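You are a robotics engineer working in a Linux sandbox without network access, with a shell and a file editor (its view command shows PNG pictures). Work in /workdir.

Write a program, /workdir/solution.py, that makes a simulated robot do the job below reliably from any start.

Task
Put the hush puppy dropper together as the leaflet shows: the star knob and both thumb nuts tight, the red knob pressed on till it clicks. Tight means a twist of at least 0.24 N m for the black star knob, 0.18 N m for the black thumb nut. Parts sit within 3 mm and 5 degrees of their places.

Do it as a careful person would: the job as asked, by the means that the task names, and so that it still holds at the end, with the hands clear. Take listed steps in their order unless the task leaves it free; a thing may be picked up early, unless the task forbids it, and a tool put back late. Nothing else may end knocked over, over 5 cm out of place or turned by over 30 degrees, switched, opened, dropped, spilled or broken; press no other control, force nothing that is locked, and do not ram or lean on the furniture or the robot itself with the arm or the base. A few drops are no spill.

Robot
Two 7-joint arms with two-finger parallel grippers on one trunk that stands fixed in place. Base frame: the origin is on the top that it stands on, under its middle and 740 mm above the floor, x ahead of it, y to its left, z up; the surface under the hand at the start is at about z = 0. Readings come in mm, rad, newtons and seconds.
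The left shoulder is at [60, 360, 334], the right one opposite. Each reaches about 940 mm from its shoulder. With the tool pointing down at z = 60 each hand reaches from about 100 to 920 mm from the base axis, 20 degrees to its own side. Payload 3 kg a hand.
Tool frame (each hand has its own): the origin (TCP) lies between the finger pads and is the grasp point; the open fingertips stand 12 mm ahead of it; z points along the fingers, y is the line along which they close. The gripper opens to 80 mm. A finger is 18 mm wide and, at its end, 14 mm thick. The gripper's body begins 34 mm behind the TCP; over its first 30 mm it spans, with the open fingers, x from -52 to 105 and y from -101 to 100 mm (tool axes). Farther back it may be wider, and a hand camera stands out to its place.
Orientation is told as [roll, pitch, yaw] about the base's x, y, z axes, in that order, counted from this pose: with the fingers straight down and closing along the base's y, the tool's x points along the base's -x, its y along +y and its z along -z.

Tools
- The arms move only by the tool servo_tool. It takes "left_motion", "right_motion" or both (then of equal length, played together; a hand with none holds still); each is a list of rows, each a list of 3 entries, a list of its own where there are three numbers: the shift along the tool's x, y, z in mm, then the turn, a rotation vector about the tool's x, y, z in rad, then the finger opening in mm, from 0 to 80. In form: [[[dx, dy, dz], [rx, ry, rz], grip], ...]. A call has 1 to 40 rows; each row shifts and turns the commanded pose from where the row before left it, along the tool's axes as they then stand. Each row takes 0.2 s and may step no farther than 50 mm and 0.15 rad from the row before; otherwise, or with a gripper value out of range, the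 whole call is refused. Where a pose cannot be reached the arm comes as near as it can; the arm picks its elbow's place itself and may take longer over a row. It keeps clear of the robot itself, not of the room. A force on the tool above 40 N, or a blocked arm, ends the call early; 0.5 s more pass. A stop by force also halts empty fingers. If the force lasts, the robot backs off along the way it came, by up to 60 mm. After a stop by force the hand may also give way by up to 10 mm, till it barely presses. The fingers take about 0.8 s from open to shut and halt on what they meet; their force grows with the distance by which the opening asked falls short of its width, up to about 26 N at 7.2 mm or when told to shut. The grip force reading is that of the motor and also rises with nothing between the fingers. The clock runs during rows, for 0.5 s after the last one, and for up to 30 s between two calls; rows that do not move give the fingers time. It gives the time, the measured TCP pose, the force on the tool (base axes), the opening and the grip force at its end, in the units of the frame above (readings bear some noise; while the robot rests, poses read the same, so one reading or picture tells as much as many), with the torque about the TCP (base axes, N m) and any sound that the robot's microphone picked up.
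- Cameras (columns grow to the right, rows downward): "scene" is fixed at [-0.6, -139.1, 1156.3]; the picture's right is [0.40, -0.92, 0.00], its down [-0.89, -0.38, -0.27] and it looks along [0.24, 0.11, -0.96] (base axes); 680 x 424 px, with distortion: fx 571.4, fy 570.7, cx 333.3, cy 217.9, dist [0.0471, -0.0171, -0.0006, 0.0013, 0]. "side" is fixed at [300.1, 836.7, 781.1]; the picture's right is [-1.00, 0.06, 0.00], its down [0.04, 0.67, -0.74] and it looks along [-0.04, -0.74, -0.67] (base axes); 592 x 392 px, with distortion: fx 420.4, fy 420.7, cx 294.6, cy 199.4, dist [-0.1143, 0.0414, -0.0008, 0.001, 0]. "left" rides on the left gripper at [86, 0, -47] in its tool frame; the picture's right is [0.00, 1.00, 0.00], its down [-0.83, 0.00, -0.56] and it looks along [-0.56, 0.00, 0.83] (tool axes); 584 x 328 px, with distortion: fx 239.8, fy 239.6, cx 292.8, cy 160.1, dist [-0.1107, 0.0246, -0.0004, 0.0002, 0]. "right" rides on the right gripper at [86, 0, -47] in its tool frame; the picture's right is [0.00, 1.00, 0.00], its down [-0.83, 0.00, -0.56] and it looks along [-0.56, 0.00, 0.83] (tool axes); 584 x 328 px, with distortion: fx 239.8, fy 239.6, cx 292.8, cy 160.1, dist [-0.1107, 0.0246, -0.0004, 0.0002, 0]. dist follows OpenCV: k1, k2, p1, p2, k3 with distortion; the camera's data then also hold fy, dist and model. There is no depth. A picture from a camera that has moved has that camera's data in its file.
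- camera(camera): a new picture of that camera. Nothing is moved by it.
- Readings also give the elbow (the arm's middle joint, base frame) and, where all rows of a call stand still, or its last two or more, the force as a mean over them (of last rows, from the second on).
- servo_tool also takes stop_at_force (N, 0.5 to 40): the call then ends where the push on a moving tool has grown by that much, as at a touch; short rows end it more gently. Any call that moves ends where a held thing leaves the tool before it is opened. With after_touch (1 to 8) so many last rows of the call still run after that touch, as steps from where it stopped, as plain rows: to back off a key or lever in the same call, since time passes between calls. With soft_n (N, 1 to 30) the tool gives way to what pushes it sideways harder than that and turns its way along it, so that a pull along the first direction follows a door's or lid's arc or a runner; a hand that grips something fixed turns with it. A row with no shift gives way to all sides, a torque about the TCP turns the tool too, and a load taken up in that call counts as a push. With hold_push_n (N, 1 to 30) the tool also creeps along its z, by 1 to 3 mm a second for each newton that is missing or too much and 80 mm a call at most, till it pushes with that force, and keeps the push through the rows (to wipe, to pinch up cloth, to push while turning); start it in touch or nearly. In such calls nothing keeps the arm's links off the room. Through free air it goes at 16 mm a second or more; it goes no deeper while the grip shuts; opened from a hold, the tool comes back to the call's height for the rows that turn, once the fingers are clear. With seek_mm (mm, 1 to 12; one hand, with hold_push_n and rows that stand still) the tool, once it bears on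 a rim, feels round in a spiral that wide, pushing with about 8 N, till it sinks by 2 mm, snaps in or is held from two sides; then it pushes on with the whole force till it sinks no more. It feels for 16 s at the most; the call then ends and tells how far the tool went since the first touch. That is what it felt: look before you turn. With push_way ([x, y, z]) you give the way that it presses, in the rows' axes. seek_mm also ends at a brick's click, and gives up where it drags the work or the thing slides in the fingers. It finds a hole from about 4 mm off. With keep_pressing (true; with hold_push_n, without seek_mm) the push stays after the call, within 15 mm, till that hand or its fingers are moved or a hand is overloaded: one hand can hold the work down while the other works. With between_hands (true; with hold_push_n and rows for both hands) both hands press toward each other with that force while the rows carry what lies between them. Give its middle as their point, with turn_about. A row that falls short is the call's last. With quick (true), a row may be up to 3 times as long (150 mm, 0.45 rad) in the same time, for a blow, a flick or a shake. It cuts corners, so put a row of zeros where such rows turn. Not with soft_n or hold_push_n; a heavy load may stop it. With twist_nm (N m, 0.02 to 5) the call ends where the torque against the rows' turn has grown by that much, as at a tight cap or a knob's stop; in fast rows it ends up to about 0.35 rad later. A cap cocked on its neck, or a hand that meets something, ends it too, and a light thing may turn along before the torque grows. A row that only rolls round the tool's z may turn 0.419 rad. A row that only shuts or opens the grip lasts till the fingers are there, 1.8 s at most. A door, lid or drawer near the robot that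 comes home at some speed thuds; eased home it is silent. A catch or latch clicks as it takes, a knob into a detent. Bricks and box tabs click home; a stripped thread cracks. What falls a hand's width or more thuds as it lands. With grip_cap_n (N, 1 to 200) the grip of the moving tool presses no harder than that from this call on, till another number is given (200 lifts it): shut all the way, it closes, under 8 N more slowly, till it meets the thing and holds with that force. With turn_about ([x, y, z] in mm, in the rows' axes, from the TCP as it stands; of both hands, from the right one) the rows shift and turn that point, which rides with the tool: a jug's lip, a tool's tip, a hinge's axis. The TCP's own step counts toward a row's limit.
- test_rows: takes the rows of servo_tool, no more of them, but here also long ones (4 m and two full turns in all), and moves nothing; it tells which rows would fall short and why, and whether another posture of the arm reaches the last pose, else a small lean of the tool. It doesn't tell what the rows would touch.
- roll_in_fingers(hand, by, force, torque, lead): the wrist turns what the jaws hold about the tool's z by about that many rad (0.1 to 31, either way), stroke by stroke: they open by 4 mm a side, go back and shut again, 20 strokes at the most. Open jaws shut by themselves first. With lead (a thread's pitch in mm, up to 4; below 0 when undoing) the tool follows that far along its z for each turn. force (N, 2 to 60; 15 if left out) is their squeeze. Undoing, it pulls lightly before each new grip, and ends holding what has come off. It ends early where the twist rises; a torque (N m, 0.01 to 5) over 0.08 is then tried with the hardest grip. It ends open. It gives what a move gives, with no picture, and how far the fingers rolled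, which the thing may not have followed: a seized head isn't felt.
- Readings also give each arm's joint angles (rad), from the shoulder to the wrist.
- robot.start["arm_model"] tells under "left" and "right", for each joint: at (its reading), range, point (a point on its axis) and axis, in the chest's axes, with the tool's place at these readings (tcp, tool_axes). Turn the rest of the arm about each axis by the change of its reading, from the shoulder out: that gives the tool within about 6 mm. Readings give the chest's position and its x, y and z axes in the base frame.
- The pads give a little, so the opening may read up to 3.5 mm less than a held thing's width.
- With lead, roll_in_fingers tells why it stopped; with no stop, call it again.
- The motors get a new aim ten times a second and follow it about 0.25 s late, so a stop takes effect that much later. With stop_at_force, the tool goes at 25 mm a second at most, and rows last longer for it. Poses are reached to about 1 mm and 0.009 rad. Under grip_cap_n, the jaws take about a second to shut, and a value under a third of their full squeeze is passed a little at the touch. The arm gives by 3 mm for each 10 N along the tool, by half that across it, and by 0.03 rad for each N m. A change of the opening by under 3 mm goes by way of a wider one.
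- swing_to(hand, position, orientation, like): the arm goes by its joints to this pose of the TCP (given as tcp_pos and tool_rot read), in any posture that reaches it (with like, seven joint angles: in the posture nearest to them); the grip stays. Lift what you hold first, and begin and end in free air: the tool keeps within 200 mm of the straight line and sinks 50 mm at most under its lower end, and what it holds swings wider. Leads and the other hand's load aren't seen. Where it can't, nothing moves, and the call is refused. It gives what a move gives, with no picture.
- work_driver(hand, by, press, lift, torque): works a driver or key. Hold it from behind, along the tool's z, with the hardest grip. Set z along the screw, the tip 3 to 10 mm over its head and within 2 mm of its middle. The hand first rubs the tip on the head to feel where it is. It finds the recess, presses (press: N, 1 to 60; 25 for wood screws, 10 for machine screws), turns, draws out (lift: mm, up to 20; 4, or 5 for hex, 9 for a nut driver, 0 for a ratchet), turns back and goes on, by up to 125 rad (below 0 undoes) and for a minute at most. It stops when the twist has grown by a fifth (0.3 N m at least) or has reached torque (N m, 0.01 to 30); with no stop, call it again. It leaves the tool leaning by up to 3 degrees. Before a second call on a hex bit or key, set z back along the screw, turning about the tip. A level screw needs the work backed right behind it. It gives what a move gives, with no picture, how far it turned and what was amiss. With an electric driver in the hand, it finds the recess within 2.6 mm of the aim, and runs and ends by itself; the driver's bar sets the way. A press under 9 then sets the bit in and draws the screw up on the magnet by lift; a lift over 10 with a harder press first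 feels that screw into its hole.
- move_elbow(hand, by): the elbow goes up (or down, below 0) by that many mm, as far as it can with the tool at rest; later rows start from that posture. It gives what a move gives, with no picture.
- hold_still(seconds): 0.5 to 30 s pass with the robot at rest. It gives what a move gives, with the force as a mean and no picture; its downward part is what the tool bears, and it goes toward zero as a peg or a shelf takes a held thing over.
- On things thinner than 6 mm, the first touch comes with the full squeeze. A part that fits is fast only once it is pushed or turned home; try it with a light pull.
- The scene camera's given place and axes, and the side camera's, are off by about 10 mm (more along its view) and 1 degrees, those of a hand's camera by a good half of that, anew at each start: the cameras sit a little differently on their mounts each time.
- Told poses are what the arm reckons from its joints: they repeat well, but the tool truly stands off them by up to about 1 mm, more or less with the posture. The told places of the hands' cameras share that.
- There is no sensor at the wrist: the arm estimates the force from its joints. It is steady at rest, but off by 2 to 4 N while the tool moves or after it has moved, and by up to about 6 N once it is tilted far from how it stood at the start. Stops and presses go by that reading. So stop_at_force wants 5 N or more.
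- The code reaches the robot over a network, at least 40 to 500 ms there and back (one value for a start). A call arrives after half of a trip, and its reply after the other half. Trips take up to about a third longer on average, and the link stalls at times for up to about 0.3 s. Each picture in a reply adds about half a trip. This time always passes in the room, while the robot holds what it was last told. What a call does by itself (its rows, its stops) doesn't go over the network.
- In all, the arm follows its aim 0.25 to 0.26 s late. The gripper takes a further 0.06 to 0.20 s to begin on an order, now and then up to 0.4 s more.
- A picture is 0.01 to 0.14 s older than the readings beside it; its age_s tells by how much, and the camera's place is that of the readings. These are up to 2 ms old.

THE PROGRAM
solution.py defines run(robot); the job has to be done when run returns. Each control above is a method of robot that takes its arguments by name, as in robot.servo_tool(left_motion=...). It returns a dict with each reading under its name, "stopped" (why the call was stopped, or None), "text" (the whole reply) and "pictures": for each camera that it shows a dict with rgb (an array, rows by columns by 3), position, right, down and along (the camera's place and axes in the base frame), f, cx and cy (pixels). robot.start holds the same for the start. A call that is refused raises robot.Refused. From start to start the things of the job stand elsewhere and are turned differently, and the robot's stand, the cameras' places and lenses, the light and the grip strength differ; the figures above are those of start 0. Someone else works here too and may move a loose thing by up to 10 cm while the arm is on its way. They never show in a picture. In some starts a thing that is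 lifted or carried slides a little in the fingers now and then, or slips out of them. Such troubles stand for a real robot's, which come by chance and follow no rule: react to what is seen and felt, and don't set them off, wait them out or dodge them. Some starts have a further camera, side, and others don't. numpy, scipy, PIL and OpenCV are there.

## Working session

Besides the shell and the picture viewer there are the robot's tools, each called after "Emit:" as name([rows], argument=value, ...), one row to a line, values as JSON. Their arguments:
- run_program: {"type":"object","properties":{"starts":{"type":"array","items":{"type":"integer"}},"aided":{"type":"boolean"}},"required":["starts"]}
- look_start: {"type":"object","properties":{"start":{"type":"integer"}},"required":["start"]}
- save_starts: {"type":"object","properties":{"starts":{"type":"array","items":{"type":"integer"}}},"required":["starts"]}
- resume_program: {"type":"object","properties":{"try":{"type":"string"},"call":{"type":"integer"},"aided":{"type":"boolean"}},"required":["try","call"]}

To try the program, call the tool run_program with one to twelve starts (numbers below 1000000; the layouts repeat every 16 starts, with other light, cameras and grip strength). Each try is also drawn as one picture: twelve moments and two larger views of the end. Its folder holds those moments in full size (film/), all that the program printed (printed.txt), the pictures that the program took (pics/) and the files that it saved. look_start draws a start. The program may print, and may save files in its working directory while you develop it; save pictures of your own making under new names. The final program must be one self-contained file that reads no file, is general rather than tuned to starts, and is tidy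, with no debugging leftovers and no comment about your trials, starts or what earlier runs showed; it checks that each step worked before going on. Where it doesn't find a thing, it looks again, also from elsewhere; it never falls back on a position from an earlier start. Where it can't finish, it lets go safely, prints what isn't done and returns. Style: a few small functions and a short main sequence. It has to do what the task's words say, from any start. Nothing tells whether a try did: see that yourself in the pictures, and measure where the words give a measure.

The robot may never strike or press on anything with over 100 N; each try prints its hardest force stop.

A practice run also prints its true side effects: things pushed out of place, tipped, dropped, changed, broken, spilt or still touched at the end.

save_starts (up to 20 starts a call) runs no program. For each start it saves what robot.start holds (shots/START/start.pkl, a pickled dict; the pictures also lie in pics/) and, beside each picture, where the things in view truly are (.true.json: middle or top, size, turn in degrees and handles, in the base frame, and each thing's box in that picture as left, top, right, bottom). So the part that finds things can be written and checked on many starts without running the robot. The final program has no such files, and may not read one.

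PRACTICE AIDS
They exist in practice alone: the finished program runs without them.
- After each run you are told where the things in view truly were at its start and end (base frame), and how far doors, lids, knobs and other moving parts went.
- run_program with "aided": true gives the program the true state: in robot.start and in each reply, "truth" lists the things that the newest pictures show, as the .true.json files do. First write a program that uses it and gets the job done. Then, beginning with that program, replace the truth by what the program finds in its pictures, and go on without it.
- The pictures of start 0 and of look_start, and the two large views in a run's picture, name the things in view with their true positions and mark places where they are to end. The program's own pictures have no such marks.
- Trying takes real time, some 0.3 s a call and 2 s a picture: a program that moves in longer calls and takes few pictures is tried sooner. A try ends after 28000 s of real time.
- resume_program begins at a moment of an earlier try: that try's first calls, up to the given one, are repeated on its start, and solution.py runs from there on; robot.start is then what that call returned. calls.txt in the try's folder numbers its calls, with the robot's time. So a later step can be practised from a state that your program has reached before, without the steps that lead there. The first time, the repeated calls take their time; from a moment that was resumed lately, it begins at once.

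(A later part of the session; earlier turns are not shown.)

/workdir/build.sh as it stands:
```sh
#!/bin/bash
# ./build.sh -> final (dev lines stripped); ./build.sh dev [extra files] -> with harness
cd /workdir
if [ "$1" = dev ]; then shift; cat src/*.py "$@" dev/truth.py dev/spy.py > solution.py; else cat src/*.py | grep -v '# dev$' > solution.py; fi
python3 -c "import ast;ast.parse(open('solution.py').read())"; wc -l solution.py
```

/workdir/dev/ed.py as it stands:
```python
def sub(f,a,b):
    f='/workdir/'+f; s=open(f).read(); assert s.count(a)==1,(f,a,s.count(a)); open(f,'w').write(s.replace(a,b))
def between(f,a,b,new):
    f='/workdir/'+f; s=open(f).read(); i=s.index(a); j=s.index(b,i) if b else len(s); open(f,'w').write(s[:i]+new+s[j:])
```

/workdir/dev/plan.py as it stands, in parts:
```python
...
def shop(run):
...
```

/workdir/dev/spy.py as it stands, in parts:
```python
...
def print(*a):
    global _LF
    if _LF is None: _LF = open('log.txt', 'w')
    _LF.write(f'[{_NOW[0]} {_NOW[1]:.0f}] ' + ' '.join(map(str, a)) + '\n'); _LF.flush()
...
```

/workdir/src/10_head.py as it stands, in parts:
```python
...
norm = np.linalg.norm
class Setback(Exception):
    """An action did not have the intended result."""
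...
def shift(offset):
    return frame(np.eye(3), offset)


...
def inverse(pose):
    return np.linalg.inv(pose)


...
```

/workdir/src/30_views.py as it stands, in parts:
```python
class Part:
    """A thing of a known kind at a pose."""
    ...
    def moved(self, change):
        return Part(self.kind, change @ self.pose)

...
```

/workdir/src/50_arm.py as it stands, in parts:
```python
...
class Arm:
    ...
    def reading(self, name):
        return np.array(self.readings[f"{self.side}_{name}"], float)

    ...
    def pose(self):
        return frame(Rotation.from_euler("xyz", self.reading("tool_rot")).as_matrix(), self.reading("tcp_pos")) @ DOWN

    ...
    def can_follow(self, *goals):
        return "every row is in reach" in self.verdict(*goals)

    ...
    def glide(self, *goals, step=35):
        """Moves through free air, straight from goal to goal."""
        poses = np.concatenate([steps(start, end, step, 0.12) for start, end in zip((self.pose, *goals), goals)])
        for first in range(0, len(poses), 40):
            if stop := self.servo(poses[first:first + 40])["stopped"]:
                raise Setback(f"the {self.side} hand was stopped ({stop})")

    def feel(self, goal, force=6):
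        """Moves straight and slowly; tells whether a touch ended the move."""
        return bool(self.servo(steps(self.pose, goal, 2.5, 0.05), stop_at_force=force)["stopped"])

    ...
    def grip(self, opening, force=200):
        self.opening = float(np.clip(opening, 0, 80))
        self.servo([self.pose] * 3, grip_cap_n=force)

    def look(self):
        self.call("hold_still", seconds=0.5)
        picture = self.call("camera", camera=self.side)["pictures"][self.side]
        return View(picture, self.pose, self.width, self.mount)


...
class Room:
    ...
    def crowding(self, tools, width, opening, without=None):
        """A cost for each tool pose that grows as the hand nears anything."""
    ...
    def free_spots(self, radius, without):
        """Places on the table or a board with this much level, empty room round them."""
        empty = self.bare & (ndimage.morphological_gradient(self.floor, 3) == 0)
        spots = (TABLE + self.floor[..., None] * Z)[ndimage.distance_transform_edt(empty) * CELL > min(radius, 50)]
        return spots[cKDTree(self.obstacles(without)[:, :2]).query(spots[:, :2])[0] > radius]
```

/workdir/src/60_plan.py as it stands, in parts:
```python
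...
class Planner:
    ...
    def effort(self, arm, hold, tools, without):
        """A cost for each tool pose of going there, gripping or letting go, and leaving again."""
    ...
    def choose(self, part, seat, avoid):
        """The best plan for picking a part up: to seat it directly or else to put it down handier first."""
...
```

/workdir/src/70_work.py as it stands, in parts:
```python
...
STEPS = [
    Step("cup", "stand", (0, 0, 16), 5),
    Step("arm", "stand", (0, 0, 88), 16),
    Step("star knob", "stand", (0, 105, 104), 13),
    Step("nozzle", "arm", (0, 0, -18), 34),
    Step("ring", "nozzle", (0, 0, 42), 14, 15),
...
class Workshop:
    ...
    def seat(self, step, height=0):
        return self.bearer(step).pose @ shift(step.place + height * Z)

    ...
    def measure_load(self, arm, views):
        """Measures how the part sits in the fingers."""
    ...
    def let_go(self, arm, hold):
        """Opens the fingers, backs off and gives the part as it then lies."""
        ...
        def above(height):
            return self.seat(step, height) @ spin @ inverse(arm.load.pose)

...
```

```bash
cd /workdir && cat src/60_plan.py src/70_work.py
```

```text
# ---------------------------------------------------------------- grasps

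class Hold:
    """A way of gripping a kind of part.

    places lists (point, closing direction, cost) in the part's frame, depths how far the TCP may stay
    behind such a point. The fingers come with the opening and close to the width with at most the force.
    """

    def __init__(self, kind, places, depths, width, opening, force=200):
        self.kind, self.places, self.depths = kind, places, depths
        self.width, self.opening, self.force = width, float(opening), force

    @cached_property
    def grasps(self):
        """The tool poses in the part's frame, and their costs."""
        boxes, found = hand_boxes(self.width + 6, self.opening), []
        for (point, closing, cost), tilt, depth in product(self.places, angles(24) - np.pi, self.depths):
            along = X if abs(closing[2]) > 0.5 else -Z
            pose = frame(np.column_stack([np.cross(closing, along), closing, along]), point)
            pose = pose @ turn(tilt * Y) @ shift(-depth * Z)
            if hand_gaps(boxes, pose, SHAPES[self.kind].skin).min() > 0.1 and (along[2] or abs(tilt) < 0.1):
                found.append((pose, cost + 2 * abs(tilt) + 0.15 * abs(depth - self.depths[0])))
        return [np.array(column) for column in zip(*found)]


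def across(*heights):
    return [((0, 0, height), X, 0.4 * rank) for rank, height in enumerate(heights)]


def both_ways(places):
    return [(point, sign * closing, cost) for point, closing, cost in places for sign in (1, -1)]


def radial(radius, height, middle, turns):
    ways = [apply(turn((middle + angle) * Z), X) for angle in turns]
    return both_ways([(radius * way + height * Z, way, abs(angle)) for way, angle in zip(ways, turns)])


HOLDS = [
    Hold("cup", across(18), (0, 5), 55.6, 68),
    Hold("arm", both_ways([((0, y, 9), X, abs(y - 44) / 15) for y in (34, 44, 58, 72)]), (4.5, 7), 35.8, 48),
    Hold("arm", both_ways([((x, 0, 9), Y, 4) for x in (-39, 39)]), (4.5, 7), 19.6, 30),
    Hold("star knob", radial(1.3, 20, 0, [0]), (0, 5, 9), 33.3, 44),
    Hold("star knob", both_ways([((0, 0, 20), apply(turn(a * Z), X), 3) for a in (-0.21, 0.21)]), (0, 5, 9), 33.3, 44),
    Hold("nozzle", across(39), (9, 5, 0), 46, 57),
    Hold("ring", radial(18.6, 2.5, 0, [0]), (11,), 8.7, 21),
    Hold("hopper", radial(50.5, 68, np.pi / 2, (0, 0.35, -0.35, 0.7, -0.7, 0.95, -0.95)), (0, 5), 3, 22),
    Hold("plunger", across(104), (0, 4, 7), 12, 32),
    Hold("spring", across(27, 20), (5, 0), 19.4, 31),
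    Hold("spring", [((0, 0, 16.2), Z, 3)], (4, 7, 10), 32.5, 43, 4),
    Hold("bridge", [((x, 0, 5), Y, abs(x) / 20) for x in (0, 18, -18)], (8,), 24, 38),
    Hold("thumb nut", across(9), (5, 7, 9, 11), 27.6, 38),
    Hold("red knob", across(22.4), (0, 4), 32, 43),
]
SYMMETRY = {"arm": 1, "hopper": 2, "bridge": 2, "star knob": 5}
UPRIGHT_ONLY = ("ring", "star knob", "thumb nut", "red knob")
STAND_OFF = 80
PARKS = {"left": shift((290, 660, 390)) @ turn(0.9 * Z) @ DOWN, "right": shift((340, -385, 440)) @ DOWN}
Plan = namedtuple("Plan", "cost arm hold pose grasp direct")


def spins(kind):
    """The turns about its own axis that leave a part as it was."""
    return turn(np.outer(angles(SYMMETRY.get(kind, 24)), Z))


# ---------------------------------------------------------------- planning

class Planner:
    """Chooses arms, grasps and ways through the room."""

    def __init__(self, arms, room):
        self.arms, self.room = arms, room
        self.parks = {arm: PARKS[arm.side] for arm in arms}

    def other(self, arm):
        return self.arms[arm is self.arms[0]]

    @cache
    def rest_of_robot(self, arm):
        """Spheres (middle, radius) for the trunk and the other arm when it is parked."""
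        other = self.other(arm)
        parked = np.column_stack([other.spheres(other.postures(self.parks[other][None])[0])[0], SPHERE_RADII])
        posts = [(*other.points[0, :2], 330, 78), (-60, 0, 800, 25), (0, 0, 130, 22)]
        return np.vstack([parked, [(x, y, z, radius) for x, y, top, radius in posts for z in range(0, top, 60)]])

    def strain(self, arm, tools):
        """A cost for each tool pose from the arm's joint limits and the room that its links need."""
        joints, costs = arm.postures(tools)
        spheres, robot = arm.spheres(joints), self.rest_of_robot(arm)
        spare = (cdist(spheres.reshape(-1, 3), robot[:, :3]) - robot[:, 3]).min(1).reshape(len(tools), -1)
        spare = (spare - SPHERE_RADII).min(1)
        gaps = cKDTree(self.room.skins()[::5]).query(spheres[:, :18], distance_upper_bound=200)[0].min(1)
        return costs + 3 * np.exp(-spare / 20) + BLOCKED * (spare < -12) + gap_cost((gaps - 62) / 25)

    def effort(self, arm, hold, tools, without):
        """A cost for each tool pose of going there, gripping or letting go, and leaving again."""
        shape, tools = tools.shape[:-2], tools.reshape(-1, 4, 4)
        costs = np.where(lean(tools) > np.pi / 2, 0.0, np.inf)
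        for poses, share in ((tools, 1), (tools @ shift(-STAND_OFF * Z), 0.3), (shift(50 * Z) @ tools, 0.3)):
            for measure in (lambda some: self.strain(arm, some),
                            lambda some: self.room.crowding(some, hold.width, hold.opening, without)):
                if (possible := costs < BLOCKED).any():
                    more = measure(poses[possible])
                    costs[possible] += np.where(more < BLOCKED, share * more, np.inf)
        return costs.reshape(shape)

    def seating(self, arm, hold, grasps, seat, without=None):
        """For each grasp: the cost of seating the part with it, and the part's best pose on the seat."""
        targets = seat @ spins(hold.kind)
        costs = np.full((len(grasps), len(targets)), np.inf)
        usable = (lean(grasps) > (np.pi - 0.15 if hold.kind in UPRIGHT_ONLY else 1.8))
        costs[usable] = self.effort(arm, hold, targets @ grasps[usable, None], without)
        return costs.min(1), targets[costs.argmin(1)]

    def fitter(self, part, seat):
        """The least cost of seating a part that lies handy, and the arm that has it."""
        hold = next(hold for hold in HOLDS if hold.kind == part.kind)
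        grasps, costs = (column[hold.grasps[1] < 1.9] for column in hold.grasps)
        return min(((min(20, *self.seating(arm, hold, grasps, seat, part)[0] + costs), arm) for arm in self.arms),
                   key=lambda option: option[0])

    def resting(self, arm, hold, grasps, part, fitter):
        """For each grasp: the cost of putting the part down for the fitting arm, and its best pose there."""
        spots, targets, prices = self.room.free_spots(part.shape.radius + 22, part), [np.eye(4)], [np.inf]
        distances = [norm((spots - place)[:, :2], axis=1) for place in (arm.points[0], fitter.points[0], part.centre)]
        awkward = ((distances[0] - 470) / 300) ** 4 + ((distances[1] - 470) / 160) ** 4 + 2 * (distances[2] < 60)
        awkward += distances[2] / 100
        awkward += 3 * np.exp(-(self.room.distance_to_tall(spots, part) / 90) ** 2)
        leans = [] if part.kind == "plunger" else [0]
        if lean(part.pose) > 1.2:
            leans += [lean(part.pose), max(lean(part.pose) - 1.9, 0.3)]
        for _ in range(min(4, len(spots))):
            spot, price = spots[awkward.argmin()], awkward.min()
            awkward[norm(spots - spot, axis=1) < 70] += 10
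            for attitude in attitudes(np.degrees(leans), 12):
                resting = Part(part.kind, attitude)
                targets.append(shift(spot - (*resting.centre[:2], resting.skin[:, 2].min() - 0.5)) @ attitude)
                prices.append(price + 4 * np.sqrt(lean(attitude)) + 0.3 * norm(turn_vector(attitude @ inverse(part.pose))))
        costs = self.effort(arm, hold, np.array(targets) @ grasps[:, None], part) + prices
        return costs.min(1), np.array(targets)[costs.argmin(1)]

    def picks(self, arm, hold, grasps, part, avoid):
        """For each grasp: the cost of picking the part up with it, and the part's pose that goes with it."""
        poses = part.pose @ spins(part.kind)
        if part.kind in REVERSIBLE:
            poses = np.concatenate([poses, poses @ turn(np.pi * X, part.shape.centre)])
        tools = poses @ grasps[:, None]
        costs = self.effort(arm, hold, tools, part) + 0.5 * (np.pi - lean(tools)) ** 2
        for failed in avoid:
            change = inverse(failed.pose @ failed.grasp) @ tools
            costs += 4 * (failed.arm is arm) * (norm(change[..., :3, 3], axis=-1) < 20) * (change.trace(0, 2, 3) > 3.8)
        return costs.min(1), poses[costs.argmin(1)]

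    def choose(self, part, seat, avoid):
        """The best plan for picking a part up: to seat it directly or else to put it down handier first."""
        least, fitter = self.fitter(part, seat)
        holds, plans = [hold for hold in HOLDS if hold.kind == part.kind], []
        for hold, limit in [(holds[0], 1.9), *product(holds, [np.inf])]:
            grasps, costs = (column[hold.grasps[1] < limit] for column in hold.grasps)
            for arm in self.arms:
                picks, poses = self.picks(arm, hold, grasps, part, avoid)
                direct, staged = np.full((2, len(grasps)), np.inf)
                able = picks < BLOCKED
                direct[able] = (picks + costs)[able] + self.seating(arm, hold, grasps[able], seat, part)[0]
                if limit == np.inf and picks.min() + least + 3 < min([BLOCKED, *direct] + [plan.cost for plan in plans]):
                    few = np.argsort(picks + costs / 2)[:min(12, able.sum())]
                    staged[few] = (picks + costs / 2)[few] + self.resting(arm, hold, grasps[few], part, fitter)[0] + least + 3
                best = np.minimum(direct, staged).argmin()
                plans.append(Plan(min(direct[best], staged[best]), arm, hold, poses[best], grasps[best], direct[best] < staged[best]))
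            if min(plan.cost for plan in plans) < least + 3:
                break
        plan = min(plans, key=lambda option: option.cost)
        print("choose", part.kind, plan.arm.side, "total %.1f" % plan.cost, "direct" if plan.direct else "STAGED", "fitter", fitter.side, "%.1f" % least, "tilt %.0f world %.0f" % (np.degrees(np.pi - lean(plan.grasp)), np.degrees(np.pi - lean(plan.pose @ plan.grasp))), plan.grasp[:3, 3].round())  # dev
        if not plan.cost < BLOCKED:
            raise Setback(f"no hand can get at the {part.kind}")
        return plan

    def way_cost(self, arm, ways):
        """A cost for each of several ways, which are rows of tool poses."""
        tools = ways.reshape(-1, 4, 4)
        costs = self.strain(arm, tools) + self.room.crowding(tools, 0, max(arm.width, arm.opening) + 10)
        if arm.load:
            tree = cKDTree(self.room.obstacles())
            costs += [gap_cost(tree.query(apply(tool, arm.load.skin[:300]), distance_upper_bound=30)[0].min() / 8 - 0.4)
                      for tool in tools]
        jumps = abs(np.diff(arm.postures(tools)[0].reshape(len(ways), -1, 7), axis=1)).max((1, 2))
        return costs.reshape(len(ways), -1)[:, 1:].mean(1) + np.where(jumps > 1, np.inf, 0)

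    def is_free(self, arm, goal):
        return self.way_cost(arm, between(arm.pose, goal, np.linspace(0, 1, 9))[None])[0] < 4 and arm.can_follow(goal)

    def way_up(self, arm, pose):
        """A pose above everything on the table that lies on a free straight line from this one."""
        hanging = pose[2, 3] - apply(pose, arm.load.skin if arm.load else [15 * Z])[:, 2].min()
        tallest = max([170] + [part.skin[:, 2].max() for part in self.room.things()])
        rise = min(tallest + 70 + max(hanging, 40), 390) - pose[2, 3]
        if rise < 15:
            return pose
        righted = pose @ turn(np.cross(Z, -pose[2, :3]) / 2)
        for reach, ends in ((0, [pose]), (90, [pose, righted])):
            tops = [shift((*offset, rise)) @ end for offset in circle(reach, angles(8 if reach else 1)) for end in ends]
            costs = self.way_cost(arm, np.array([between(pose, top, np.linspace(0, 1, 9)) for top in tops]))
            if costs.min() < 1:
                break
        return tops[costs.argmin()]

    def cruise(self, arm, goal):
        """Swings the arm to a pose high up; where that is refused, the tool takes the way in rows."""
        try:
            arm.swing(goal)
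        except arm.robot.Refused:
            ends = arm.reading("joint angles"), arm.postures(goal[None])[0][0]
            way = [*arm.chain(np.linspace(*ends, 6)[1:-1])[0], goal]
            if not arm.can_follow(*way):
                raise Setback(f"the {arm.side} arm finds no way") from None
            arm.glide(*way)

    def travel(self, arm, goal):
        """Takes a hand to a pose in free air: straight if that is short and free, else over everything."""
        other = self.other(arm)
        if goal is not self.parks[arm] and norm(other.pose - self.parks[other]) > 10:
            self.travel(other, self.parks[other])
        change = abs(arm.postures(goal[None])[0][0] - arm.reading("joint angles")).max()
        if not (change < 0.7 and self.is_free(arm, goal)):
            start, over = self.way_up(arm, arm.pose), self.way_up(arm, goal)
            if norm(start - arm.pose) > 1:
                arm.glide(start)
            self.cruise(arm, over)
        if norm(goal - arm.pose) > 3:
            arm.glide(goal)


# ---------------------------------------------------------------- the work

def view_pose(x, y, heading, slant, distance=390):
    """The tool pose from which the camera looks at a place on the table, slanted towards the heading."""
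    pose = turn(heading * Z) @ turn((0.6 - slant) * Y) @ DOWN
    return shift((x, y, 0) - apply(pose @ MOUNT, distance * Z)) @ pose


SURVEY = {
    "left": [(330, 480, 0, 0), (320, 560, 1.3, 0.35), (330, 250, 0.9, 0.3), (450, 150, -0.3, 0.5),
             (400, 480, -0.7, 0.3), (400, 400, -1.6, 0), (200, 100, -1, 0), (230, 150, -2.8, 0.6)],
    "right": [(330, -360, 0, 0), (320, -330, -1.2, 0.45), (450, -80, 0.3, 0.5), (420, -250, 1.6, 0),
              (200, 0, 1, 0), (280, 230, 1.6, 0.45), (230, -150, 2.8, 0.6)],
}

# A part goes to this place in the frame of the part that bears it; it first meets the assembly this far above.
Step = namedtuple("Step", "kind bearer place entry release", defaults=[0])
STEPS = [
    Step("cup", "stand", (0, 0, 16), 5),
    Step("arm", "stand", (0, 0, 88), 16),
    Step("star knob", "stand", (0, 105, 104), 13),
    Step("nozzle", "arm", (0, 0, -18), 34),
    Step("ring", "nozzle", (0, 0, 42), 14, 15),
    Step("hopper", "arm", (0, 0, 29), 15),
    Step("plunger", "hopper", (0, 0, -10), 20),
    Step("spring", "plunger", (0, 0, 60), 68, 8),
    Step("bridge", "hopper", (0, 0, 80), 39),
    Step("thumb nut", "hopper", (70, 0, 90), 13),
    Step("thumb nut", "hopper", (-70, 0, 90), 13),
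    Step("red knob", "plunger", (0, 0, 116), 12),
]
TIGHT = {"star knob": 0.24, "thumb nut": 0.18}


class Workshop:
    """The robot at work."""

    def __init__(self, robot):
        readings = dict(robot.start)
        self.arms, self.room = [Arm(robot, side, readings) for side in ("left", "right")], Room()
        self.planner = Planner(self.arms, self.room)
        self.travel = self.planner.travel

    def tour(self, arm, poses):
        views = []
        for pose in poses:
            try:
                self.travel(arm, pose)
                views.append(arm.look())
            except Setback as setback:
                print(f"A view was left out: {setback}")
        return views

    def survey(self):
        """Looks over the whole table, calibrates the cameras and finds the parts that are still needed."""
        views = []
        for arm in self.arms:
            seen = self.tour(arm, [view_pose(*view) for view in SURVEY[arm.side]])
            if arm.mount is MOUNT:
                arm.mount = calibrate(seen)
                print("mount", arm.side, arm.mount[:3, 3]); keep("mount", arm.side, arm.mount)  # dev
            views += [View(view.picture, view.tool, view.opening, arm.mount) for view in seen]
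        self.room.loose = []
        self.find_missing(views)
        self.add_pegs()
        self.room.chart(views)

    def find_missing(self, views):
        room, needed = self.room, ["stand"] + [step.kind for step in STEPS]
        for kind in LOOKS:
            for _ in range(needed.count(kind) - sum(part.kind == kind for part in room.things())):
                for score, part in find(kind, views, room.loose + room.seated)[:1]:
                    print("found", kind, "%.2f" % score, versus(part))  # dev
                    if score > 0.72 * LOOKS[kind].sure:
                        (room.seated if kind == "stand" else room.loose).append(part)

    def add_pegs(self):
        """The yellow pegs hardly show on their board, so they are placed by the parts that sit on them."""
        origins = {part.kind: part.pose[:3, 3] for part in self.room.loose}
        if not self.room.fixtures and {"ring", "plunger"} <= set(origins):
            x, y, _ = origins["plunger"] - origins["ring"]
            if abs(np.hypot(x, y) - np.hypot(85, 80)) < 5:
                heading = np.arctan2(y, x) - np.arctan2(80, 85)
                self.room.fixtures.append(Part("pegs", shift((*origins["ring"][:2], 8)) @ turn(heading * Z)))

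    def bearer(self, step):
        return next(part for part in self.room.seated if part.kind == step.bearer)

    def seat(self, step, height=0):
        return self.bearer(step).pose @ shift(step.place + height * Z)

    def look_round(self, arm, spread):
        """Pictures from both sides of the hand's pose, and last from the pose itself."""
        home, views = arm.pose, []
        sideways = unit(home[:3, 1] * (1, 1, 0))
        for way in (sideways, -sideways, np.cross(sideways, Z), np.cross(Z, sideways)):
            goal = shift(spread * (way + 0.3 * Z)) @ home
            if len(views) < 2 and self.planner.is_free(arm, goal):
                arm.glide(goal)
                views.append(arm.look())
        arm.glide(home)
        return views + [arm.look()]

    def approach(self, step, avoid):
        """Brings a hand close to a loose part and measures it there; gives the part and the plan for it."""
        for _ in range(4):
            if not any(part.kind == step.kind for part in self.room.loose):
                self.survey()
            part = next((part for part in self.room.loose if part.kind == step.kind), None)
            if part is None:
                raise Setback(f"the {step.kind} is not to be seen")
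            plan = self.planner.choose(part, self.seat(step, step.release), avoid)
            avoid.append(plan)
            plan.arm.opening = 80.0
            self.travel(plan.arm, plan.pose @ plan.grasp @ shift(-STAND_OFF * Z))
            views, others = self.look_round(plan.arm, 60), self.room.things(part)
            seen = settle(Part(part.kind, plan.pose), views, others, (10, 6, 4, 3, 2))
            print("seen", part.kind, "%.2f" % likeness(seen, views, others), seen.centre - part.centre, versus(seen)); keep("seen", seen.kind, seen.pose)  # dev
            if likeness(seen, views, others) < 0.65 * LOOKS[part.kind].sure:
                self.room.loose.remove(part)
                self.find_missing(views)
            else:
                moved, part.pose = norm(seen.skin - Part(part.kind, plan.pose).skin, axis=1).max(), seen.pose
                if moved < 6:
                    return part, plan
            avoid.pop()
        raise Setback(f"the {step.kind} is not where it seemed to be")

    def pick_up(self, part, plan):
        arm, hold, tool = plan.arm, plan.hold, part.pose @ plan.grasp
        arm.opening = hold.opening
        if not arm.can_follow(tool):
            raise Setback(f"the {part.kind} is out of reach")
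        arm.glide(tool @ shift(-35 * Z), step=12)
        if arm.feel(tool @ shift(-8 * Z)) or arm.feel(tool) and norm(arm.pose - tool) > 4.5:
            raise Setback(f"the fingers met something on their way to the {part.kind}")
        print("at grasp", (inverse(tool) @ arm.pose)[:3, 3])  # dev
        arm.grip(0, hold.force)
        print("gripped", arm.width, arm.reading("grasp_force"), arm.reading("ft_force"))  # dev
        if not hold.width - 6 < arm.width < hold.width + 4:
            raise Setback(f"the fingers missed the {part.kind}")
        arm.load = part.moved(inverse(arm.pose))
        arm.load = arm.load.moved(shift(-(inverse(arm.pose) @ tool)[1, 3] * Y))
        self.room.loose.remove(part)
        arm.glide(shift(50 * Z) @ arm.pose, step=10)
        self.measure_load(arm, [arm.look()])

    def measure_load(self, arm, views):
        """Measures how the part sits in the fingers."""
        views = [View(view.picture, np.eye(4), view.opening, arm.mount) for view in views]
        load = arm.load.moved(fit([arm.load], views, (5, 0.5, 5, 0.01, 0.2, 0.01), reaches=(14, 9, 6, 4, 3)))
        print("load loose", load.centre - arm.load.centre, np.degrees(turn_vector(load.pose @ inverse(arm.load.pose))), "%.2f -> %.2f" % (support([arm.load], views), support([load], views)), versus(load.moved(arm.pose)))  # dev
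        if norm(load.skin - arm.load.skin, axis=1).max() < 2:
            load = arm.load.moved(fit([arm.load], views, (0.5, 0.3, 0.3, 0.005, 0.015, 0.005), reaches=(5, 3, 3)))
        keep("load", load.kind, arm.pose @ load.pose)  # dev
        arm.load = load

    def measure_assembly(self, step, views):
        seated, bearer = self.room.seated, self.bearer(step)
        change = fit(seated, views, (5, 5, 2, 1e-4, 1e-4, 0.05), reaches=(8, 5, 3, 2))
        print("assembly", apply(change, bearer.centre) - bearer.centre, np.degrees(turn_vector(change))[2].round(2))  # dev
        for part in seated:
            part.pose = change @ part.pose
        slack = (2, 2, 0.3, 0.05, 0.05, 1e-4) if bearer.kind == "plunger" else (0.5, 0.5, 0.2, 1e-4, 1e-4, 0.005)
        change = fit([bearer], views, slack, self.room.things(bearer), (4, 3, 2))
        print("  bearer", apply(change, bearer.centre) - bearer.centre, np.degrees(turn_vector(change)), "%.2f" % support([bearer.moved(change)], views, self.room.things(bearer)), versus(bearer.moved(change)))  # dev
        bearer.pose = change @ bearer.pose
        keep("assembly", [(p.kind, p.pose) for p in seated])  # dev

    def let_go(self, arm, hold):
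        """Opens the fingers, backs off and gives the part as it then lies."""
        part, arm.load = arm.load.moved(arm.pose), None
        self.room.loose.insert(0, part)
        arm.grip(hold.opening)
        arm.glide(arm.pose @ shift(-STAND_OFF * Z), step=12)
        arm.opening = 80.0
        return part

    def put_down(self, arm, hold, step):
        part = arm.load.moved(arm.pose)
        _, fitter = self.planner.fitter(part, self.seat(step, step.release))
        cost, target = self.planner.resting(arm, hold, inverse(arm.load.pose)[None], part, fitter)
        print("put down", cost, target[0][:3, 3], np.degrees(lean(target[0])))  # dev
        if not cost[0] < BLOCKED:
            raise Setback(f"there is no room to put the {arm.load.kind} down")
        self.travel(arm, shift(50 * Z) @ target[0] @ inverse(arm.load.pose))
        self.measure_load(arm, [arm.look()])
        arm.glide(shift(12 * Z) @ target[0] @ inverse(arm.load.pose))
        arm.feel(shift(-4 * Z) @ target[0] @ inverse(arm.load.pose), 5)
        self.let_go(arm, hold)

    def insert(self, arm, hold, step):
        """Lowers the held part onto its place."""
        cost, target = self.planner.seating(arm, hold, inverse(arm.load.pose)[None], self.seat(step, step.release))
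        if not cost[0] < BLOCKED:
            raise Setback(f"the {step.kind} cannot be seated as it is held")
        spin = inverse(self.seat(step, step.release)) @ target[0]

        def above(height):
            return self.seat(step, height) @ spin @ inverse(arm.load.pose)

        self.travel(arm, above(step.entry + (100 if step.kind == "plunger" else 40)))
        views = self.look_round(arm, 45)
        self.measure_load(arm, views[-1:])
        self.measure_assembly(step, views)
        arm.glide(above(step.entry + 14), step=15)
        arm.glide(above(step.entry + 6), step=4)
        print("hover", (arm.pose - above(step.entry + 6))[:3, 3], arm.reading("ft_force")); arm.look(); keep("hover", step.kind, arm.pose @ arm.load.pose)  # dev
        arm.feel(above(step.release or -3))
        print("felt", (arm.pose - above(0))[:3, 3], arm.reading("ft_force"))  # dev
        if (arm.pose - above(step.release))[2, 3] > 2:
            reply = arm.push(10, seek_mm=3)
            print("sought", (arm.pose - above(0))[:3, 3], arm.reading("ft_force"), said(reply))  # dev
        if step.kind in TIGHT:
            for _ in range(4):
                reply = arm.call("roll_in_fingers", hand=arm.side, by=31, torque=FACTOR * TIGHT[step.kind], lead=1.5)
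                print("rolled", (arm.pose - above(0))[:3, 3], arm.reading("ft_force"), said(reply))  # dev
                if reply["stopped"]:
                    break
        if step.kind == "red knob":
            reply = arm.push(25, 10)
            print("pressed", (arm.pose - above(0))[:3, 3], arm.reading("ft_force"), said(reply))  # dev

    def confirm(self, arm, step, part):
        views, others = self.look_round(arm, 50), self.room.things(part)
        self.measure_assembly(step, views)
        part.pose = settle(part, views, others).pose
        print("seated", part.kind, (inverse(self.seat(step)) @ part.pose)[:3, 3], "%.2f" % likeness(part, views, others), versus(part)); keep("seated", part.kind, part.pose)  # dev
        self.room.loose.remove(part)
        self.room.seated.append(part)

    def assemble(self, step):
        avoid = []
        for _ in range(4):
            try:
                part, plan = self.approach(step, avoid)
                self.pick_up(part, plan)
                if plan.direct:
                    self.insert(plan.arm, plan.hold, step)
                    return self.confirm(plan.arm, step, self.let_go(plan.arm, plan.hold))
                self.put_down(plan.arm, plan.hold, step)
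            except Setback as setback:
                print(f"SETBACK with the {step.kind}: {setback}")
                arm = plan.arm
                arm.load = None
                arm.grip(plan.hold.opening)
                arm.glide(shift(60 * Z) @ arm.pose)
                arm.opening = 80.0
        raise Setback("gave up")


def run(robot):
    workshop = Workshop(robot)
    workshop.survey()
    for step in STEPS:
        workshop.assemble(step)
```

```bash
cd /workdir && cat dev/spy.py dev/truth.py dev/plan.py dev/why.py dev/lib.py dev/ed.py dev/m1.py; python3 tab.py 4 11 14
```

```text
# ---- dev harness
import pickle as _pk, time as _tm, traceback as _tb, builtins as _bi
np.set_printoptions(precision=2, suppress=True, linewidth=220)
_LF = None
_NOW = [0, 0.0]
def print(*a):
    global _LF
    if _LF is None: _LF = open('log.txt', 'w')
    _LF.write(f'[{_NOW[0]} {_NOW[1]:.0f}] ' + ' '.join(map(str, a)) + '\n'); _LF.flush()
import os as _os
_START = int(_os.getcwd().split('start')[-1].split('_')[0]) if 'start' in _os.getcwd() else 0
FACTOR = (1.6, 2.2)[_START % 2]
_CK = _pk.load(open(RESUME, 'rb')) if 'RESUME' in globals() else None
_LAST = {}
def _watch(r):
    for t in r['truth']:
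        if 'centre' not in t or 'left_tcp_pos' not in r: continue
        c = np.array(t['centre'], float); n = t['name']; near = min(norm(c - r[h + '_tcp_pos']) for h in ('left', 'right'))
        old = _LAST.setdefault(n, [])
        if len(old) < 1 + ('nut' in n) and all(norm(c - o) > 15 for o in old): old.append(c)
        i = int(np.argmin([norm(c - o) for o in old]))
        if norm(c - old[i]) > 5 and near > 75: print('MOVED', n, old[i], '->', c, 'tilt', t.get('tilt'), 'hand', round(near))
        if norm(c - old[i]) > 5: old[i] = c
def _survey(self, _f=Workshop.survey):
    if _CK and self.arms[0].mount is MOUNT:
        for arm, m in zip(self.arms, _CK['mounts']): arm.mount = m
        for k, v in _CK['room'].items(): setattr(self.room, k, [Part(*p) for p in v] if isinstance(v, list) else v)
    else: _f(self)
_STEP = [0]
def _assemble(self, step, _f=Workshop.assemble):
    i = _STEP[0]; _STEP[0] += 1
    if _CK and i < _CK['step'] or i in globals().get('SKIP', ()): return
    _pk.dump(dict(step=i, call=_NOW[0], mounts=[a.mount for a in self.arms], readings={k: v for k, v in self.arms[0].readings.items() if k != 'pictures'},
                  room={k: [(p.kind, p.pose) for p in v] if isinstance(v, list) else v for k, v in vars(self.room).items()}), open(f'ck{i}.pkl', 'wb'))
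    print('=====', i, step.kind); _f(self, step)
Workshop.survey, Workshop.assemble = _survey, _assemble
class _Spy:
    def __init__(s, robot):
        s._r = robot; s.start = {**(_CK['readings'] if _CK else {}), **robot.start}; s.Refused = robot.Refused; s._f = open('calls.pkl', 'wb'); s.truth = robot.start.get('truth')
        s._put('start', {}, robot.start)
    def _put(s, name, k, r):
        if isinstance(r, dict):
            if r.get('truth'):
                _watch(r); s.truth = r['truth']; names = {t['name'] for t in s.truth}; _TRUTH[0] = [t for t in (_TRUTH[0] or []) if t['name'] not in names] + s.truth
            r = dict(r); r['pictures'] = {c: {a: b for a, b in p.items() if a != 'rgb'} for c, p in r.get('pictures', {}).items()}
        _pk.dump((name, k, r), s._f); s._f.flush()
    def __getattr__(s, name):
        def f(**k):
            _NOW[0] += 1
            try: r = getattr(s._r, name)(**k)
            except s.Refused as e:
                _NOW[0] -= 1; print('REFUSED', name, str(e)[:90], np.round(k.get('position', 0))); raise
            _NOW[1] = r.get('time_s', _NOW[1])
            if r.get('stopped'): print('STOP', name, r['stopped'][:150])
            s._put(name, k, r); return r
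        return f
def run(robot, _run=run):
    t, c = _tm.time(), _tm.process_time()
    try: _run(_Spy(robot))
    except Exception: print(_tb.format_exc()); _bi.print(_tb.format_exc()[-100:])
    import resource
    print('END wall', round(_tm.time() - t), 'cpu', round(_tm.process_time() - c), 'MB', resource.getrusage(0).ru_maxrss // 1024)

_NAMES={'dropper stand':'stand','white drip cup':'cup','hopper arm':'arm','white nozzle':'nozzle','red sealing ring':'ring','batter hopper':'hopper','valve plunger':'plunger','valve spring':'spring','teal bridge':'bridge','black star knob':'star knob','black thumb nut':'thumb nut','red lift knob':'red knob'}
_MID={'stand':(0,35,58.5),'arm':(0,49.5,22),'cup':(0,0,13),'nozzle':(0,0,28),'ring':(0,0,2.5),'hopper':(0,0,51.5),'plunger':(0,0,64),'spring':(0,0,16.2),'bridge':(0,0,5),'star knob':(0,0,14),'thumb nut':(0,0,7),'red knob':(0,0,18.6)}
def truthparts(things):
    out=[]
    for t in things:
        if t['name'] in _NAMES:
            k=_NAMES[t['name']]; p=Part(k,shift(t['centre'])@turn(Z*np.radians(t.get('yaw',0)))@shift(-np.array(_MID[k]))); p.tilt=t.get('tilt',0); p.mid=np.array(t['centre'],float); out.append(p)
    return out
_TRUTH=[None]
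def versus(part):
    s=f"at {part.pose[:3,3].round(1)} lean {np.degrees(lean(part.pose)):.1f}"
    P=[p for p in truthparts(_TRUTH[0] or []) if p.kind==part.kind]
    if P:
        m=apply(part.pose,_MID[part.kind]); p=min(P,key=lambda p:norm(p.mid-m)); s+=f" | err {(m-p.mid).round(1)} tilt {p.tilt:.0f}"
    return s
def said(reply):
    return ' / '.join(l for l in reply['text'].split('\n') if not l.startswith(('left','right','chest','time_s')))[:400]
def keep(*a):
    if '_NOW' in globals():
        with open('keep.pkl','ab') as f: _pk.dump((_NOW[0],*a),f)
# offline planning test on a run's survey
exec(open('/workdir/dev/lib.py').read())
class R: pass
import builtins
def shop(run):
    global print
    r=R(); r.start=calls(run)[0][2]; w=Workshop(r); fn=f'/workdir/runs/{run}/room.pkl'
    if not os.path.exists(fn):
        print=lambda *a:None
        V=loadviews(run,n=8)[:15]; w.find_missing(V)
        for p in truthparts(shottruth(int(run.split('start')[1]))):
            if p.kind=='hopper' and not any(q.kind=='hopper' and norm(q.centre-p.centre)<40 for q in w.room.loose):
                builtins.print('hopper missed'); w.room.loose=[q for q in w.room.loose if q.kind!='hopper']+[Part('hopper',p.pose@turn(-X*np.radians(p.tilt),51.5*Z))]
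        w.add_pegs(); w.room.chart(V); print=builtins.print
        pickle.dump({k:[(p.kind,p.pose) for p in v] if isinstance(v,list) else v for k,v in vars(w.room).items()},open(fn,'wb'))
    for k,v in pickle.load(open(fn,'rb')).items(): setattr(w.room,k,[Part(*p) for p in v] if isinstance(v,list) else v)
    return w
if __name__=='__main__' and 'NOMAIN' not in globals():
  for run in sys.argv[1:]:
    w=shop(run); T=time.time()
    print=lambda *a: float(a[3].split()[1])>5 and builtins.print(run[9:],*a[1:],part.centre.round(),round(np.degrees(lean(part.pose))))
    for step in STEPS:
        part=next((p for p in w.room.loose if p.kind==step.kind),None)
        if part:
            try: w.planner.choose(part,w.seat(step,step.release),[])
            except Setback as e: pass
            w.room.loose.remove(part)
        else: builtins.print(run,'no',step.kind)
        w.room.seated.append(Part(step.kind,w.seat(step)))
NOMAIN=1
exec(open('/workdir/dev/plan.py').read())
from collections import Counter
def why(w,part,arm):
    hold=next(h for h in HOLDS if h.kind==part.kind); held,base=hold.grasps; tools=((part.pose@spins(part.kind))@held[:,None]).reshape(-1,4,4)
    tools=tools[lean(tools)>np.pi-.85]; C=Counter(); boxes=low,high,wanted=hand_boxes(hold.width,hold.opening)
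    corners=np.array([np.where(pick, low, high) * (1, side, 1) for *pick, side in product(*[(0, 1)] * 3, (1, -1))])
    S=[(n,P,arm.postures(P)[1],w.planner.strain(arm,P)) for n,P in(('at',tools),('back',tools@shift(-STAND_OFF*Z)),('up',shift(50*Z)@tools))]
    for i in range(len(tools)):
        r=[]
        for n,P,ik,st in S:
            if not ik[i]<BLOCKED: r.append('ik')
            elif st[i]>BLOCKED: r.append('links')
            pl=apply(P[i],corners); g=((pl[...,2]-w.room.lookup(w.room.floor,pl))/wanted).min(0)
            if 2*g.min()<.15: r.append(f'floor{g.argmin()}')
            for name,pts in [('trunk',TRUNK)]+[(p.kind,p.skin) for p in w.room.things(part)]:
                if hand_gaps(boxes,P[i],pts).min()<.15: r.append(name)
        C[tuple(sorted(set(r)))]+=1
    print(part.kind,arm.side,sorted(C.items(),key=lambda c:(len(c[0]),-c[1]))[:5])
if __name__=='__main__':
  for a in sys.argv[1:]:
    run,n=a.split(':'); w=shop(run)
    for i,step in enumerate(STEPS):
        part=next(p for p in w.room.loose if p.kind==step.kind)
        if i==int(n):
            for arm in w.arms: why(w,part,arm)
            break
        w.room.loose.remove(part); w.room.seated.append(Part(step.kind,w.seat(step)))
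import glob,pickle,sys,json,time,os
sys.path.insert(0,'/workdir/dev')
for _f in sorted(glob.glob('/workdir/src/*.py')): exec(compile(open(_f).read(),_f,'exec'))
from mont import mont
np.set_printoptions(precision=2,suppress=True,linewidth=200)
exec(open('/workdir/dev/truth.py').read())
def toolpose(st,h): return frame(Rotation.from_euler('xyz',st[h+'_tool_rot']).as_matrix(),st[h+'_tcp_pos'])@DOWN
def campose(p): return frame(Rotation.from_matrix(np.column_stack([p['right'],p['down'],p['along']])).as_matrix(),p['position'])
def calls(run):
    f=open(f'/workdir/runs/{run}/calls.pkl','rb'); out=[]
    while True:
        try: out.append(pickle.load(f))
        except Exception: return out
def rawviews(run,cam=False,most=999):
    C=calls(run); fs=[f for f in sorted(glob.glob(f'/workdir/runs/{run}/pics/*.png'),key=lambda f:int(f.split('/')[-1].split('_')[0])) if '/000_' not in f]
    fs=fs[-sum(n=='camera' for n,k,r in C):]
    V=[]
    for i,(n,k,r) in enumerate(C):
        if isinstance(r,dict) and 'left_tcp_pos' in r: st=r
        if n=='camera' and len(V)<most:
            h=k['camera']; p=dict(r['pictures'][h]); f=fs.pop(0); assert h in f; p['rgb']=cv2.imread(f)[...,::-1].copy()
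            v=View(p,campose(p)@inverse(MOUNT) if cam else toolpose(st,h),st[h+'_gripper_width'],MOUNT); v.side=h; v.call=i; V.append(v)
    return V
def loadviews(run,cam=False,n=14):
    V=rawviews(run,cam); fn=f'/workdir/runs/{run}/mount{int(cam)}.pkl'
    if os.path.exists(fn): M=pickle.load(open(fn,'rb'))
    else:
        M={h:calibrate([v for v in V[:15] if v.side==h][:n]) for h in {v.side for v in V}}
        pickle.dump(M,open(fn,'wb'))
    out=[]
    for v in V:
        w=View(v.picture,v.tool,v.opening,M[v.side]); w.side=v.side; w.call=v.call; out.append(w)
    return out
def overlay(v,parts,others=(),size=300,margin=1.15,crop=None):
    px=v.project(np.concatenate([p.skin for p in (crop or parts)])); c=(px.min(0)+px.max(0))/2; r=min(max(np.ptp(px,axis=0).max()/2*margin,12),300); s=size/2/r
    M=np.array([[s,0,size/2-s*c[0]],[0,s,size/2-s*c[1]]])
    im=cv2.warpAffine((255*(v.rgb/255.)**.75).astype(np.uint8),M,(size,size),flags=cv2.INTER_CUBIC)
    for p in parts:
        for q in v.outline(p,[*parts,*others])[1]: cv2.circle(im,tuple(np.round((q*s+M[:,2])*8).astype(int).tolist()),6,(0,255,0),-1,cv2.LINE_AA,3)
    return im
def shottruth(start):
    T={}
    for f in glob.glob(f'/workdir/shots/*/pics/*.true.json'):
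        if int(f.split('/')[3])%16==start%16:
            for t in json.load(open(f))['things']:
                if 'centre' in t and not any(n==t['name'] and norm(np.subtract(c,t['centre']))<12 for n,c in T): T[t['name'],tuple(t['centre'])]=t
    return list(T.values())
def desc(P):
    return f"{P[:3,3].round(1)} lean {np.degrees(lean(P)):.1f} yaw {np.degrees(np.arctan2(P[1,0],P[0,0])):.1f}"
def sub(f,a,b):
    f='/workdir/'+f; s=open(f).read(); assert s.count(a)==1,(f,a,s.count(a)); open(f,'w').write(s.replace(a,b))
def between(f,a,b,new):
    f='/workdir/'+f; s=open(f).read(); i=s.index(a); j=s.index(b,i) if b else len(s); open(f,'w').write(s[:i]+new+s[j:])
import sys,glob,cv2
sys.path.insert(0,'/workdir/dev')
from mont import mont
d=sys.argv[1]; pat=sys.argv[2]; cols=int(sys.argv[3]); sc=float(sys.argv[4])
fs=sorted(glob.glob(f'/workdir/runs/{d}/pics/{pat}.png'))
if len(sys.argv)>5:
    lo,hi=int(sys.argv[5]),int(sys.argv[6]); fs=[f for f in fs if lo<=int(f.split('/')[-1].split('_')[0])<=hi]
ims=[]
for f in fs:
    i=cv2.imread(f)[...,::-1].copy(); cv2.putText(i,f.split('/')[-1][:-4],(5,20),0,.6,(255,0,255),2); ims.append(i)
mont(ims,cols,'a',sc)
dropper stand
   4 [380, 200, 59] [130, 190, 117] -90 0 [0, 117] 
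   11 [374, 145, 59] [130, 190, 117] -91 0 [0, 117] 
   14 [375, 204, 59] [130, 190, 117] -101 0 [0, 117] 
white drip cup
   4 [392, -104, 21] [57, 57, 26] 13 0 [8, 34] 
   11 [226, 32, 21] [57, 57, 26] 167 0 [8, 34] 
   14 [336, -185, 17] [57, 57, 26] 73 9 [-2, 36] 
hopper arm
   4 [417, 371, 30] [100, 150, 44] -114 0 [8, 52] 
   11 [259, 311, 30] [100, 150, 44] -94 0 [8, 52] 
   14 [309, 375, 30] [100, 150, 44] -90 0 [8, 52] 
white nozzle
   4 [211, 165, 28] [46, 46, 56] 144 0 [0, 56] 
   11 [128, -179, 28] [46, 46, 56] 107 0 [0, 56] 
   14 [364, -107, 36] [46, 46, 56] -178 0 [8, 64] 
red sealing ring
   4 [360, -30, 19] [47, 47, 5] -90 0 [16, 21] 
   11 [360, -80, 19] [47, 47, 5] -90 0 [16, 21] 
   14 [360, -30, 19] [47, 47, 5] -90 0 [16, 21] 
batter hopper
   4 [375, 556, 60] [164, 104, 103] 143 0 [8, 111] 
   11 [453, 319, 60] [164, 104, 103] 87 0 [8, 111] 
   14 [397, 558, 60] [164, 104, 103] 14 0 [8, 111] 
valve plunger
   4 [445, 50, 72] [28, 28, 128] -90 0 [8, 136] 
   11 [445, 0, 72] [28, 28, 128] -90 0 [8, 136] 
   14 [445, 50, 72] [28, 28, 128] -90 0 [8, 136] 
valve spring
   4 [461, -188, 9] [20, 20, 32] 3 90 [-4, 22] 
   11 [95, 27, 16] [20, 20, 32] 0 0 [0, 33] 
   14 [170, 82, 16] [20, 20, 32] 98 0 [0, 33] 
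teal bridge
   4 [310, -35, 21] [164, 24, 10] -90 0 [16, 26] 
   11 [310, -85, 21] [164, 24, 10] -90 0 [16, 26] 
   14 [310, -35, 21] [164, 24, 10] -90 0 [16, 26] 
black star knob
   4 [329, -210, 14] [36, 36, 28] -47 0 [0, 28] 
   11 [421, -72, 22] [36, 36, 28] 10 0 [8, 36] 
   14 [228, 127, 14] [36, 36, 28] -118 0 [0, 28] 
black thumb nut
   4 [143, 232, 7] [28, 28, 14] -73 0 [0, 14] 
   4 [318, 100, 10] [28, 28, 14] -124 33 [-6, 26] 
   11 [346, -278, 7] [28, 28, 14] -175 0 [0, 14] 
   11 [137, -261, 7] [28, 28, 14] 137 0 [0, 14] 
   14 [208, 274, 7] [28, 28, 14] -146 0 [0, 14] 
   14 [417, -176, 7] [28, 28, 14] 41 0 [0, 14] 
red lift knob
   4 [140, 79, 19] [33, 33, 37] -49 0 [0, 37] 
   11 [277, -205, 27] [33, 33, 37] 96 0 [8, 45] 
   14 [218, -218, 19] [33, 33, 37] 152 0 [0, 37] 
dropper leaflet
   4 [600, -65, 133] [420, 193, 265] -90 0 [0, 265] 
   11 [608, -72, 133] [420, 193, 265] -92 0 [0, 265] 
   14 [611, -47, 133] [420, 193, 265] -89 0 [0, 265] 
yellow parts board
   4 [401, 437, 4] [250, 260, 8] -87 0 [0, 8] 
yellow peg board
   4 [350, -35, 14] [250, 260, 28] -90 0 [0, 28] 
   11 [350, -85, 14] [250, 260, 28] -90 0 [0, 28] 
   14 [350, -35, 14] [250, 260, 28] -90 0 [0, 28] 
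```

View /workdir/start0/pics/000_scene.png

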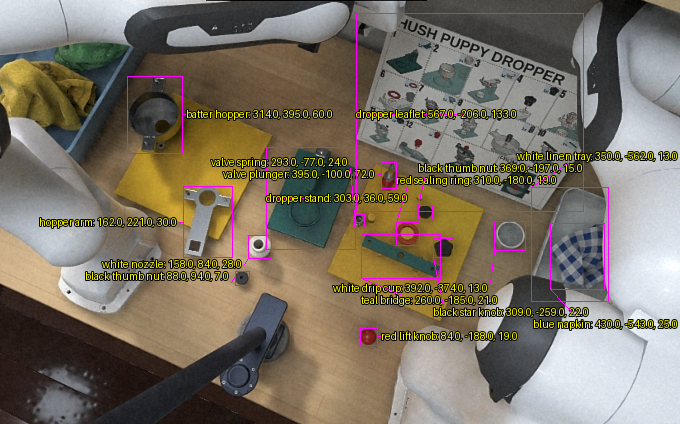

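```bash
cd /workdir && cat > /tmp/e.py <<'EOF'
exec(open('/workdir/dev/ed.py').read())
sub('src/60_plan.py','''    def picks(self, arm''','''    def short_hop(self, plan, part):
        """The tool poses of a short, low way that takes a part from where it lies to a level spot."""
        tool, spots = part.pose @ plan.grasp, self.room.free_spots(part.shape.radius + 10, part)
        offsets = spots - part.pose[:3, 3]
        offsets = offsets[np.argsort(norm(offsets, axis=1))[:200:5]]
        costs = self.effort(plan.arm, plan.hold, shift(offsets + Z) @ tool, part) + norm(offsets, axis=1) / 100
        ways = shift(np.linspace(0, offsets * (1, 1, 0), 6, axis=1) + 14 * Z)
        costs += self.room.crowding((ways @ tool).reshape(-1, 4, 4), 0, 70, part).reshape(len(ways), -1).max(1)
        best = costs.argmin()
        print("hop", offsets[best], costs[best])  # dev
        return [*(ways @ tool)[best, [0, -1]], shift(offsets[best] + 2 * Z) @ tool]

    def picks(self, arm''')
between('src/70_work.py','    def pick_up(','    def measure_load','''    def take_hold(self, part, plan):
        arm, hold, tool = plan.arm, plan.hold, part.pose @ plan.grasp
        arm.opening = hold.opening
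        if not arm.can_follow(tool):
            raise Setback(f"the {part.kind} is out of reach")
        arm.glide(tool @ shift(-35 * Z), step=12)
        if arm.feel(tool @ shift(-8 * Z)) or arm.feel(tool) and norm(arm.pose - tool) > 4.5:
            raise Setback(f"the fingers met something on their way to the {part.kind}")
        print("at grasp", (inverse(tool) @ arm.pose)[:3, 3])  # dev
        arm.grip(0, hold.force)
        print("gripped", arm.width, arm.reading("grasp_force"), arm.reading("ft_force"))  # dev
        if not hold.width - 6 < arm.width < hold.width + 4:
            raise Setback(f"the fingers missed the {part.kind}")
        arm.load = part.moved(inverse(arm.pose))
        arm.load = arm.load.moved(shift(-(inverse(arm.pose) @ tool)[1, 3] * Y))
        self.room.loose.remove(part)

    def pick_up(self, part, plan):
        self.take_hold(part, plan)
        plan.arm.glide(shift(50 * Z) @ plan.arm.pose, step=10)
        self.measure_load(plan.arm, [plan.arm.look()])

    def lift_off_peg(self, part, plan):
        """The peg inside the ring leaves the fingers only its very edge, so it is first moved to a level spot."""
        way = self.planner.short_hop(plan, part)
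        self.take_hold(part, plan)
        plan.arm.glide(*way, step=10)
        self.let_go(plan.arm, plan.hold)

''')
sub('src/70_work.py','''                self.pick_up(part, plan)
''','''                if part.kind == "ring" and any(norm(part.centre - pegs.pose[:3, 3]) < 15 for pegs in self.room.fixtures):
                    self.lift_off_peg(part, plan)
                    avoid.pop()
                    continue
                self.pick_up(part, plan)
''')
sub('src/70_work.py','arm.feel(above(step.release or -3))','arm.feel(above(step.release - 3))')
sub('src/70_work.py','''        for _ in range(4):
            try:
                part, plan''','''        for _ in range(5):
            try:
                part, plan''')
EOF
python3 /tmp/e.py && cat > dev/t15.py <<'EOF'
NOMAIN=1
exec(open('/workdir/dev/plan.py').read())
for run in sys.argv[1:]:
    w=shop(run)
    for i,step in enumerate(STEPS[:5]):
        part=next(p for p in w.room.loose if p.kind==step.kind)
        if i==4:
            T=time.time(); plan=w.planner.choose(part,w.seat(step,step.release),[]); part.pose=plan.pose; print(run,len(w.room.fixtures),[norm(part.centre - pegs.pose[:3, 3]) for pegs in w.room.fixtures]); w.planner.short_hop(plan,part); print(time.time()-T)
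        w.room.loose.remove(part); w.room.seated.append(Part(step.kind,w.seat(step)))
EOF
export OMP_NUM_THREADS=1 OPENBLAS_NUM_THREADS=1; python3 dev/t15.py 015_start{2,6,8,10} & python3 dev/t15.py 007_start{0,3,5,12}; wait
```

```text
choose ring right total 0.4 direct fitter right 0.1 tilt 0 world 0 [19.  0. 14.]
015_start2 1 [np.float64(10.1528450134478)]
hop [ 35.41 -55.58  -7.65] 1.0458041073215074
1.0906074047088623
choose ring right total 0.3 direct fitter right 0.1 tilt 0 world 0 [19.  0. 14.]
015_start6 1 [np.float64(10.83030955725887)]
hop [ 50.33 -55.3   -8.33] 0.9224244784799518
1.1083948612213135
choose ring right total 0.6 direct fitter right 0.2 tilt 0 world 0 [19.  0. 14.]
015_start8 1 [np.float64(10.48980174285135)]
hop [ 19.87 -55.49  -7.99] 0.9223394865012731
1.0150165557861328
choose ring right total 0.4 direct fitter right 0.1 tilt 0 world 0 [19.  0. 14.]
015_start10 1 [np.float64(10.489875386656717)]
hop [ 20.34 -50.77  -7.99] 0.6964969342982054
1.027740716934204
choose ring left total 0.4 direct fitter right 0.2 tilt 0 world 0 [19.  0. 14.]
007_start0 1 [np.float64(10.934702341620728)]
hop [ 15.47 -50.47  -8.43] 0.622019202482453
1.0724046230316162
choose ring right total 0.5 direct fitter right 0.1 tilt 0 world 0 [19.  0. 14.]
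007_start3 1 [np.float64(9.038248303813056)]
hop [ 39.57 -55.33  -6.54] 0.9130192094242061
1.0711958408355713
choose ring left total 0.4 direct fitter right 0.1 tilt 0 world 0 [19.  0. 14.]
007_start5 1 [np.float64(10.761988795756691)]
hop [ 29.66 -45.28  -8.26] 0.6146118325886305
1.1731541156768799
choose ring left total 0.6 direct fitter left 0.3 tilt 0 world 0 [19.  0. 14.]
007_start12 1 [np.float64(9.671691679822194)]
hop [ 10.22 -54.78  -7.17] 0.7508037091839168
1.1640055179595947
```

```bash
cd /workdir && ./build.sh dev && ls runs | tail -5
```

```text
1438 solution.py
015_start2
015_start6
015_start8
016_start10
016_start11
```

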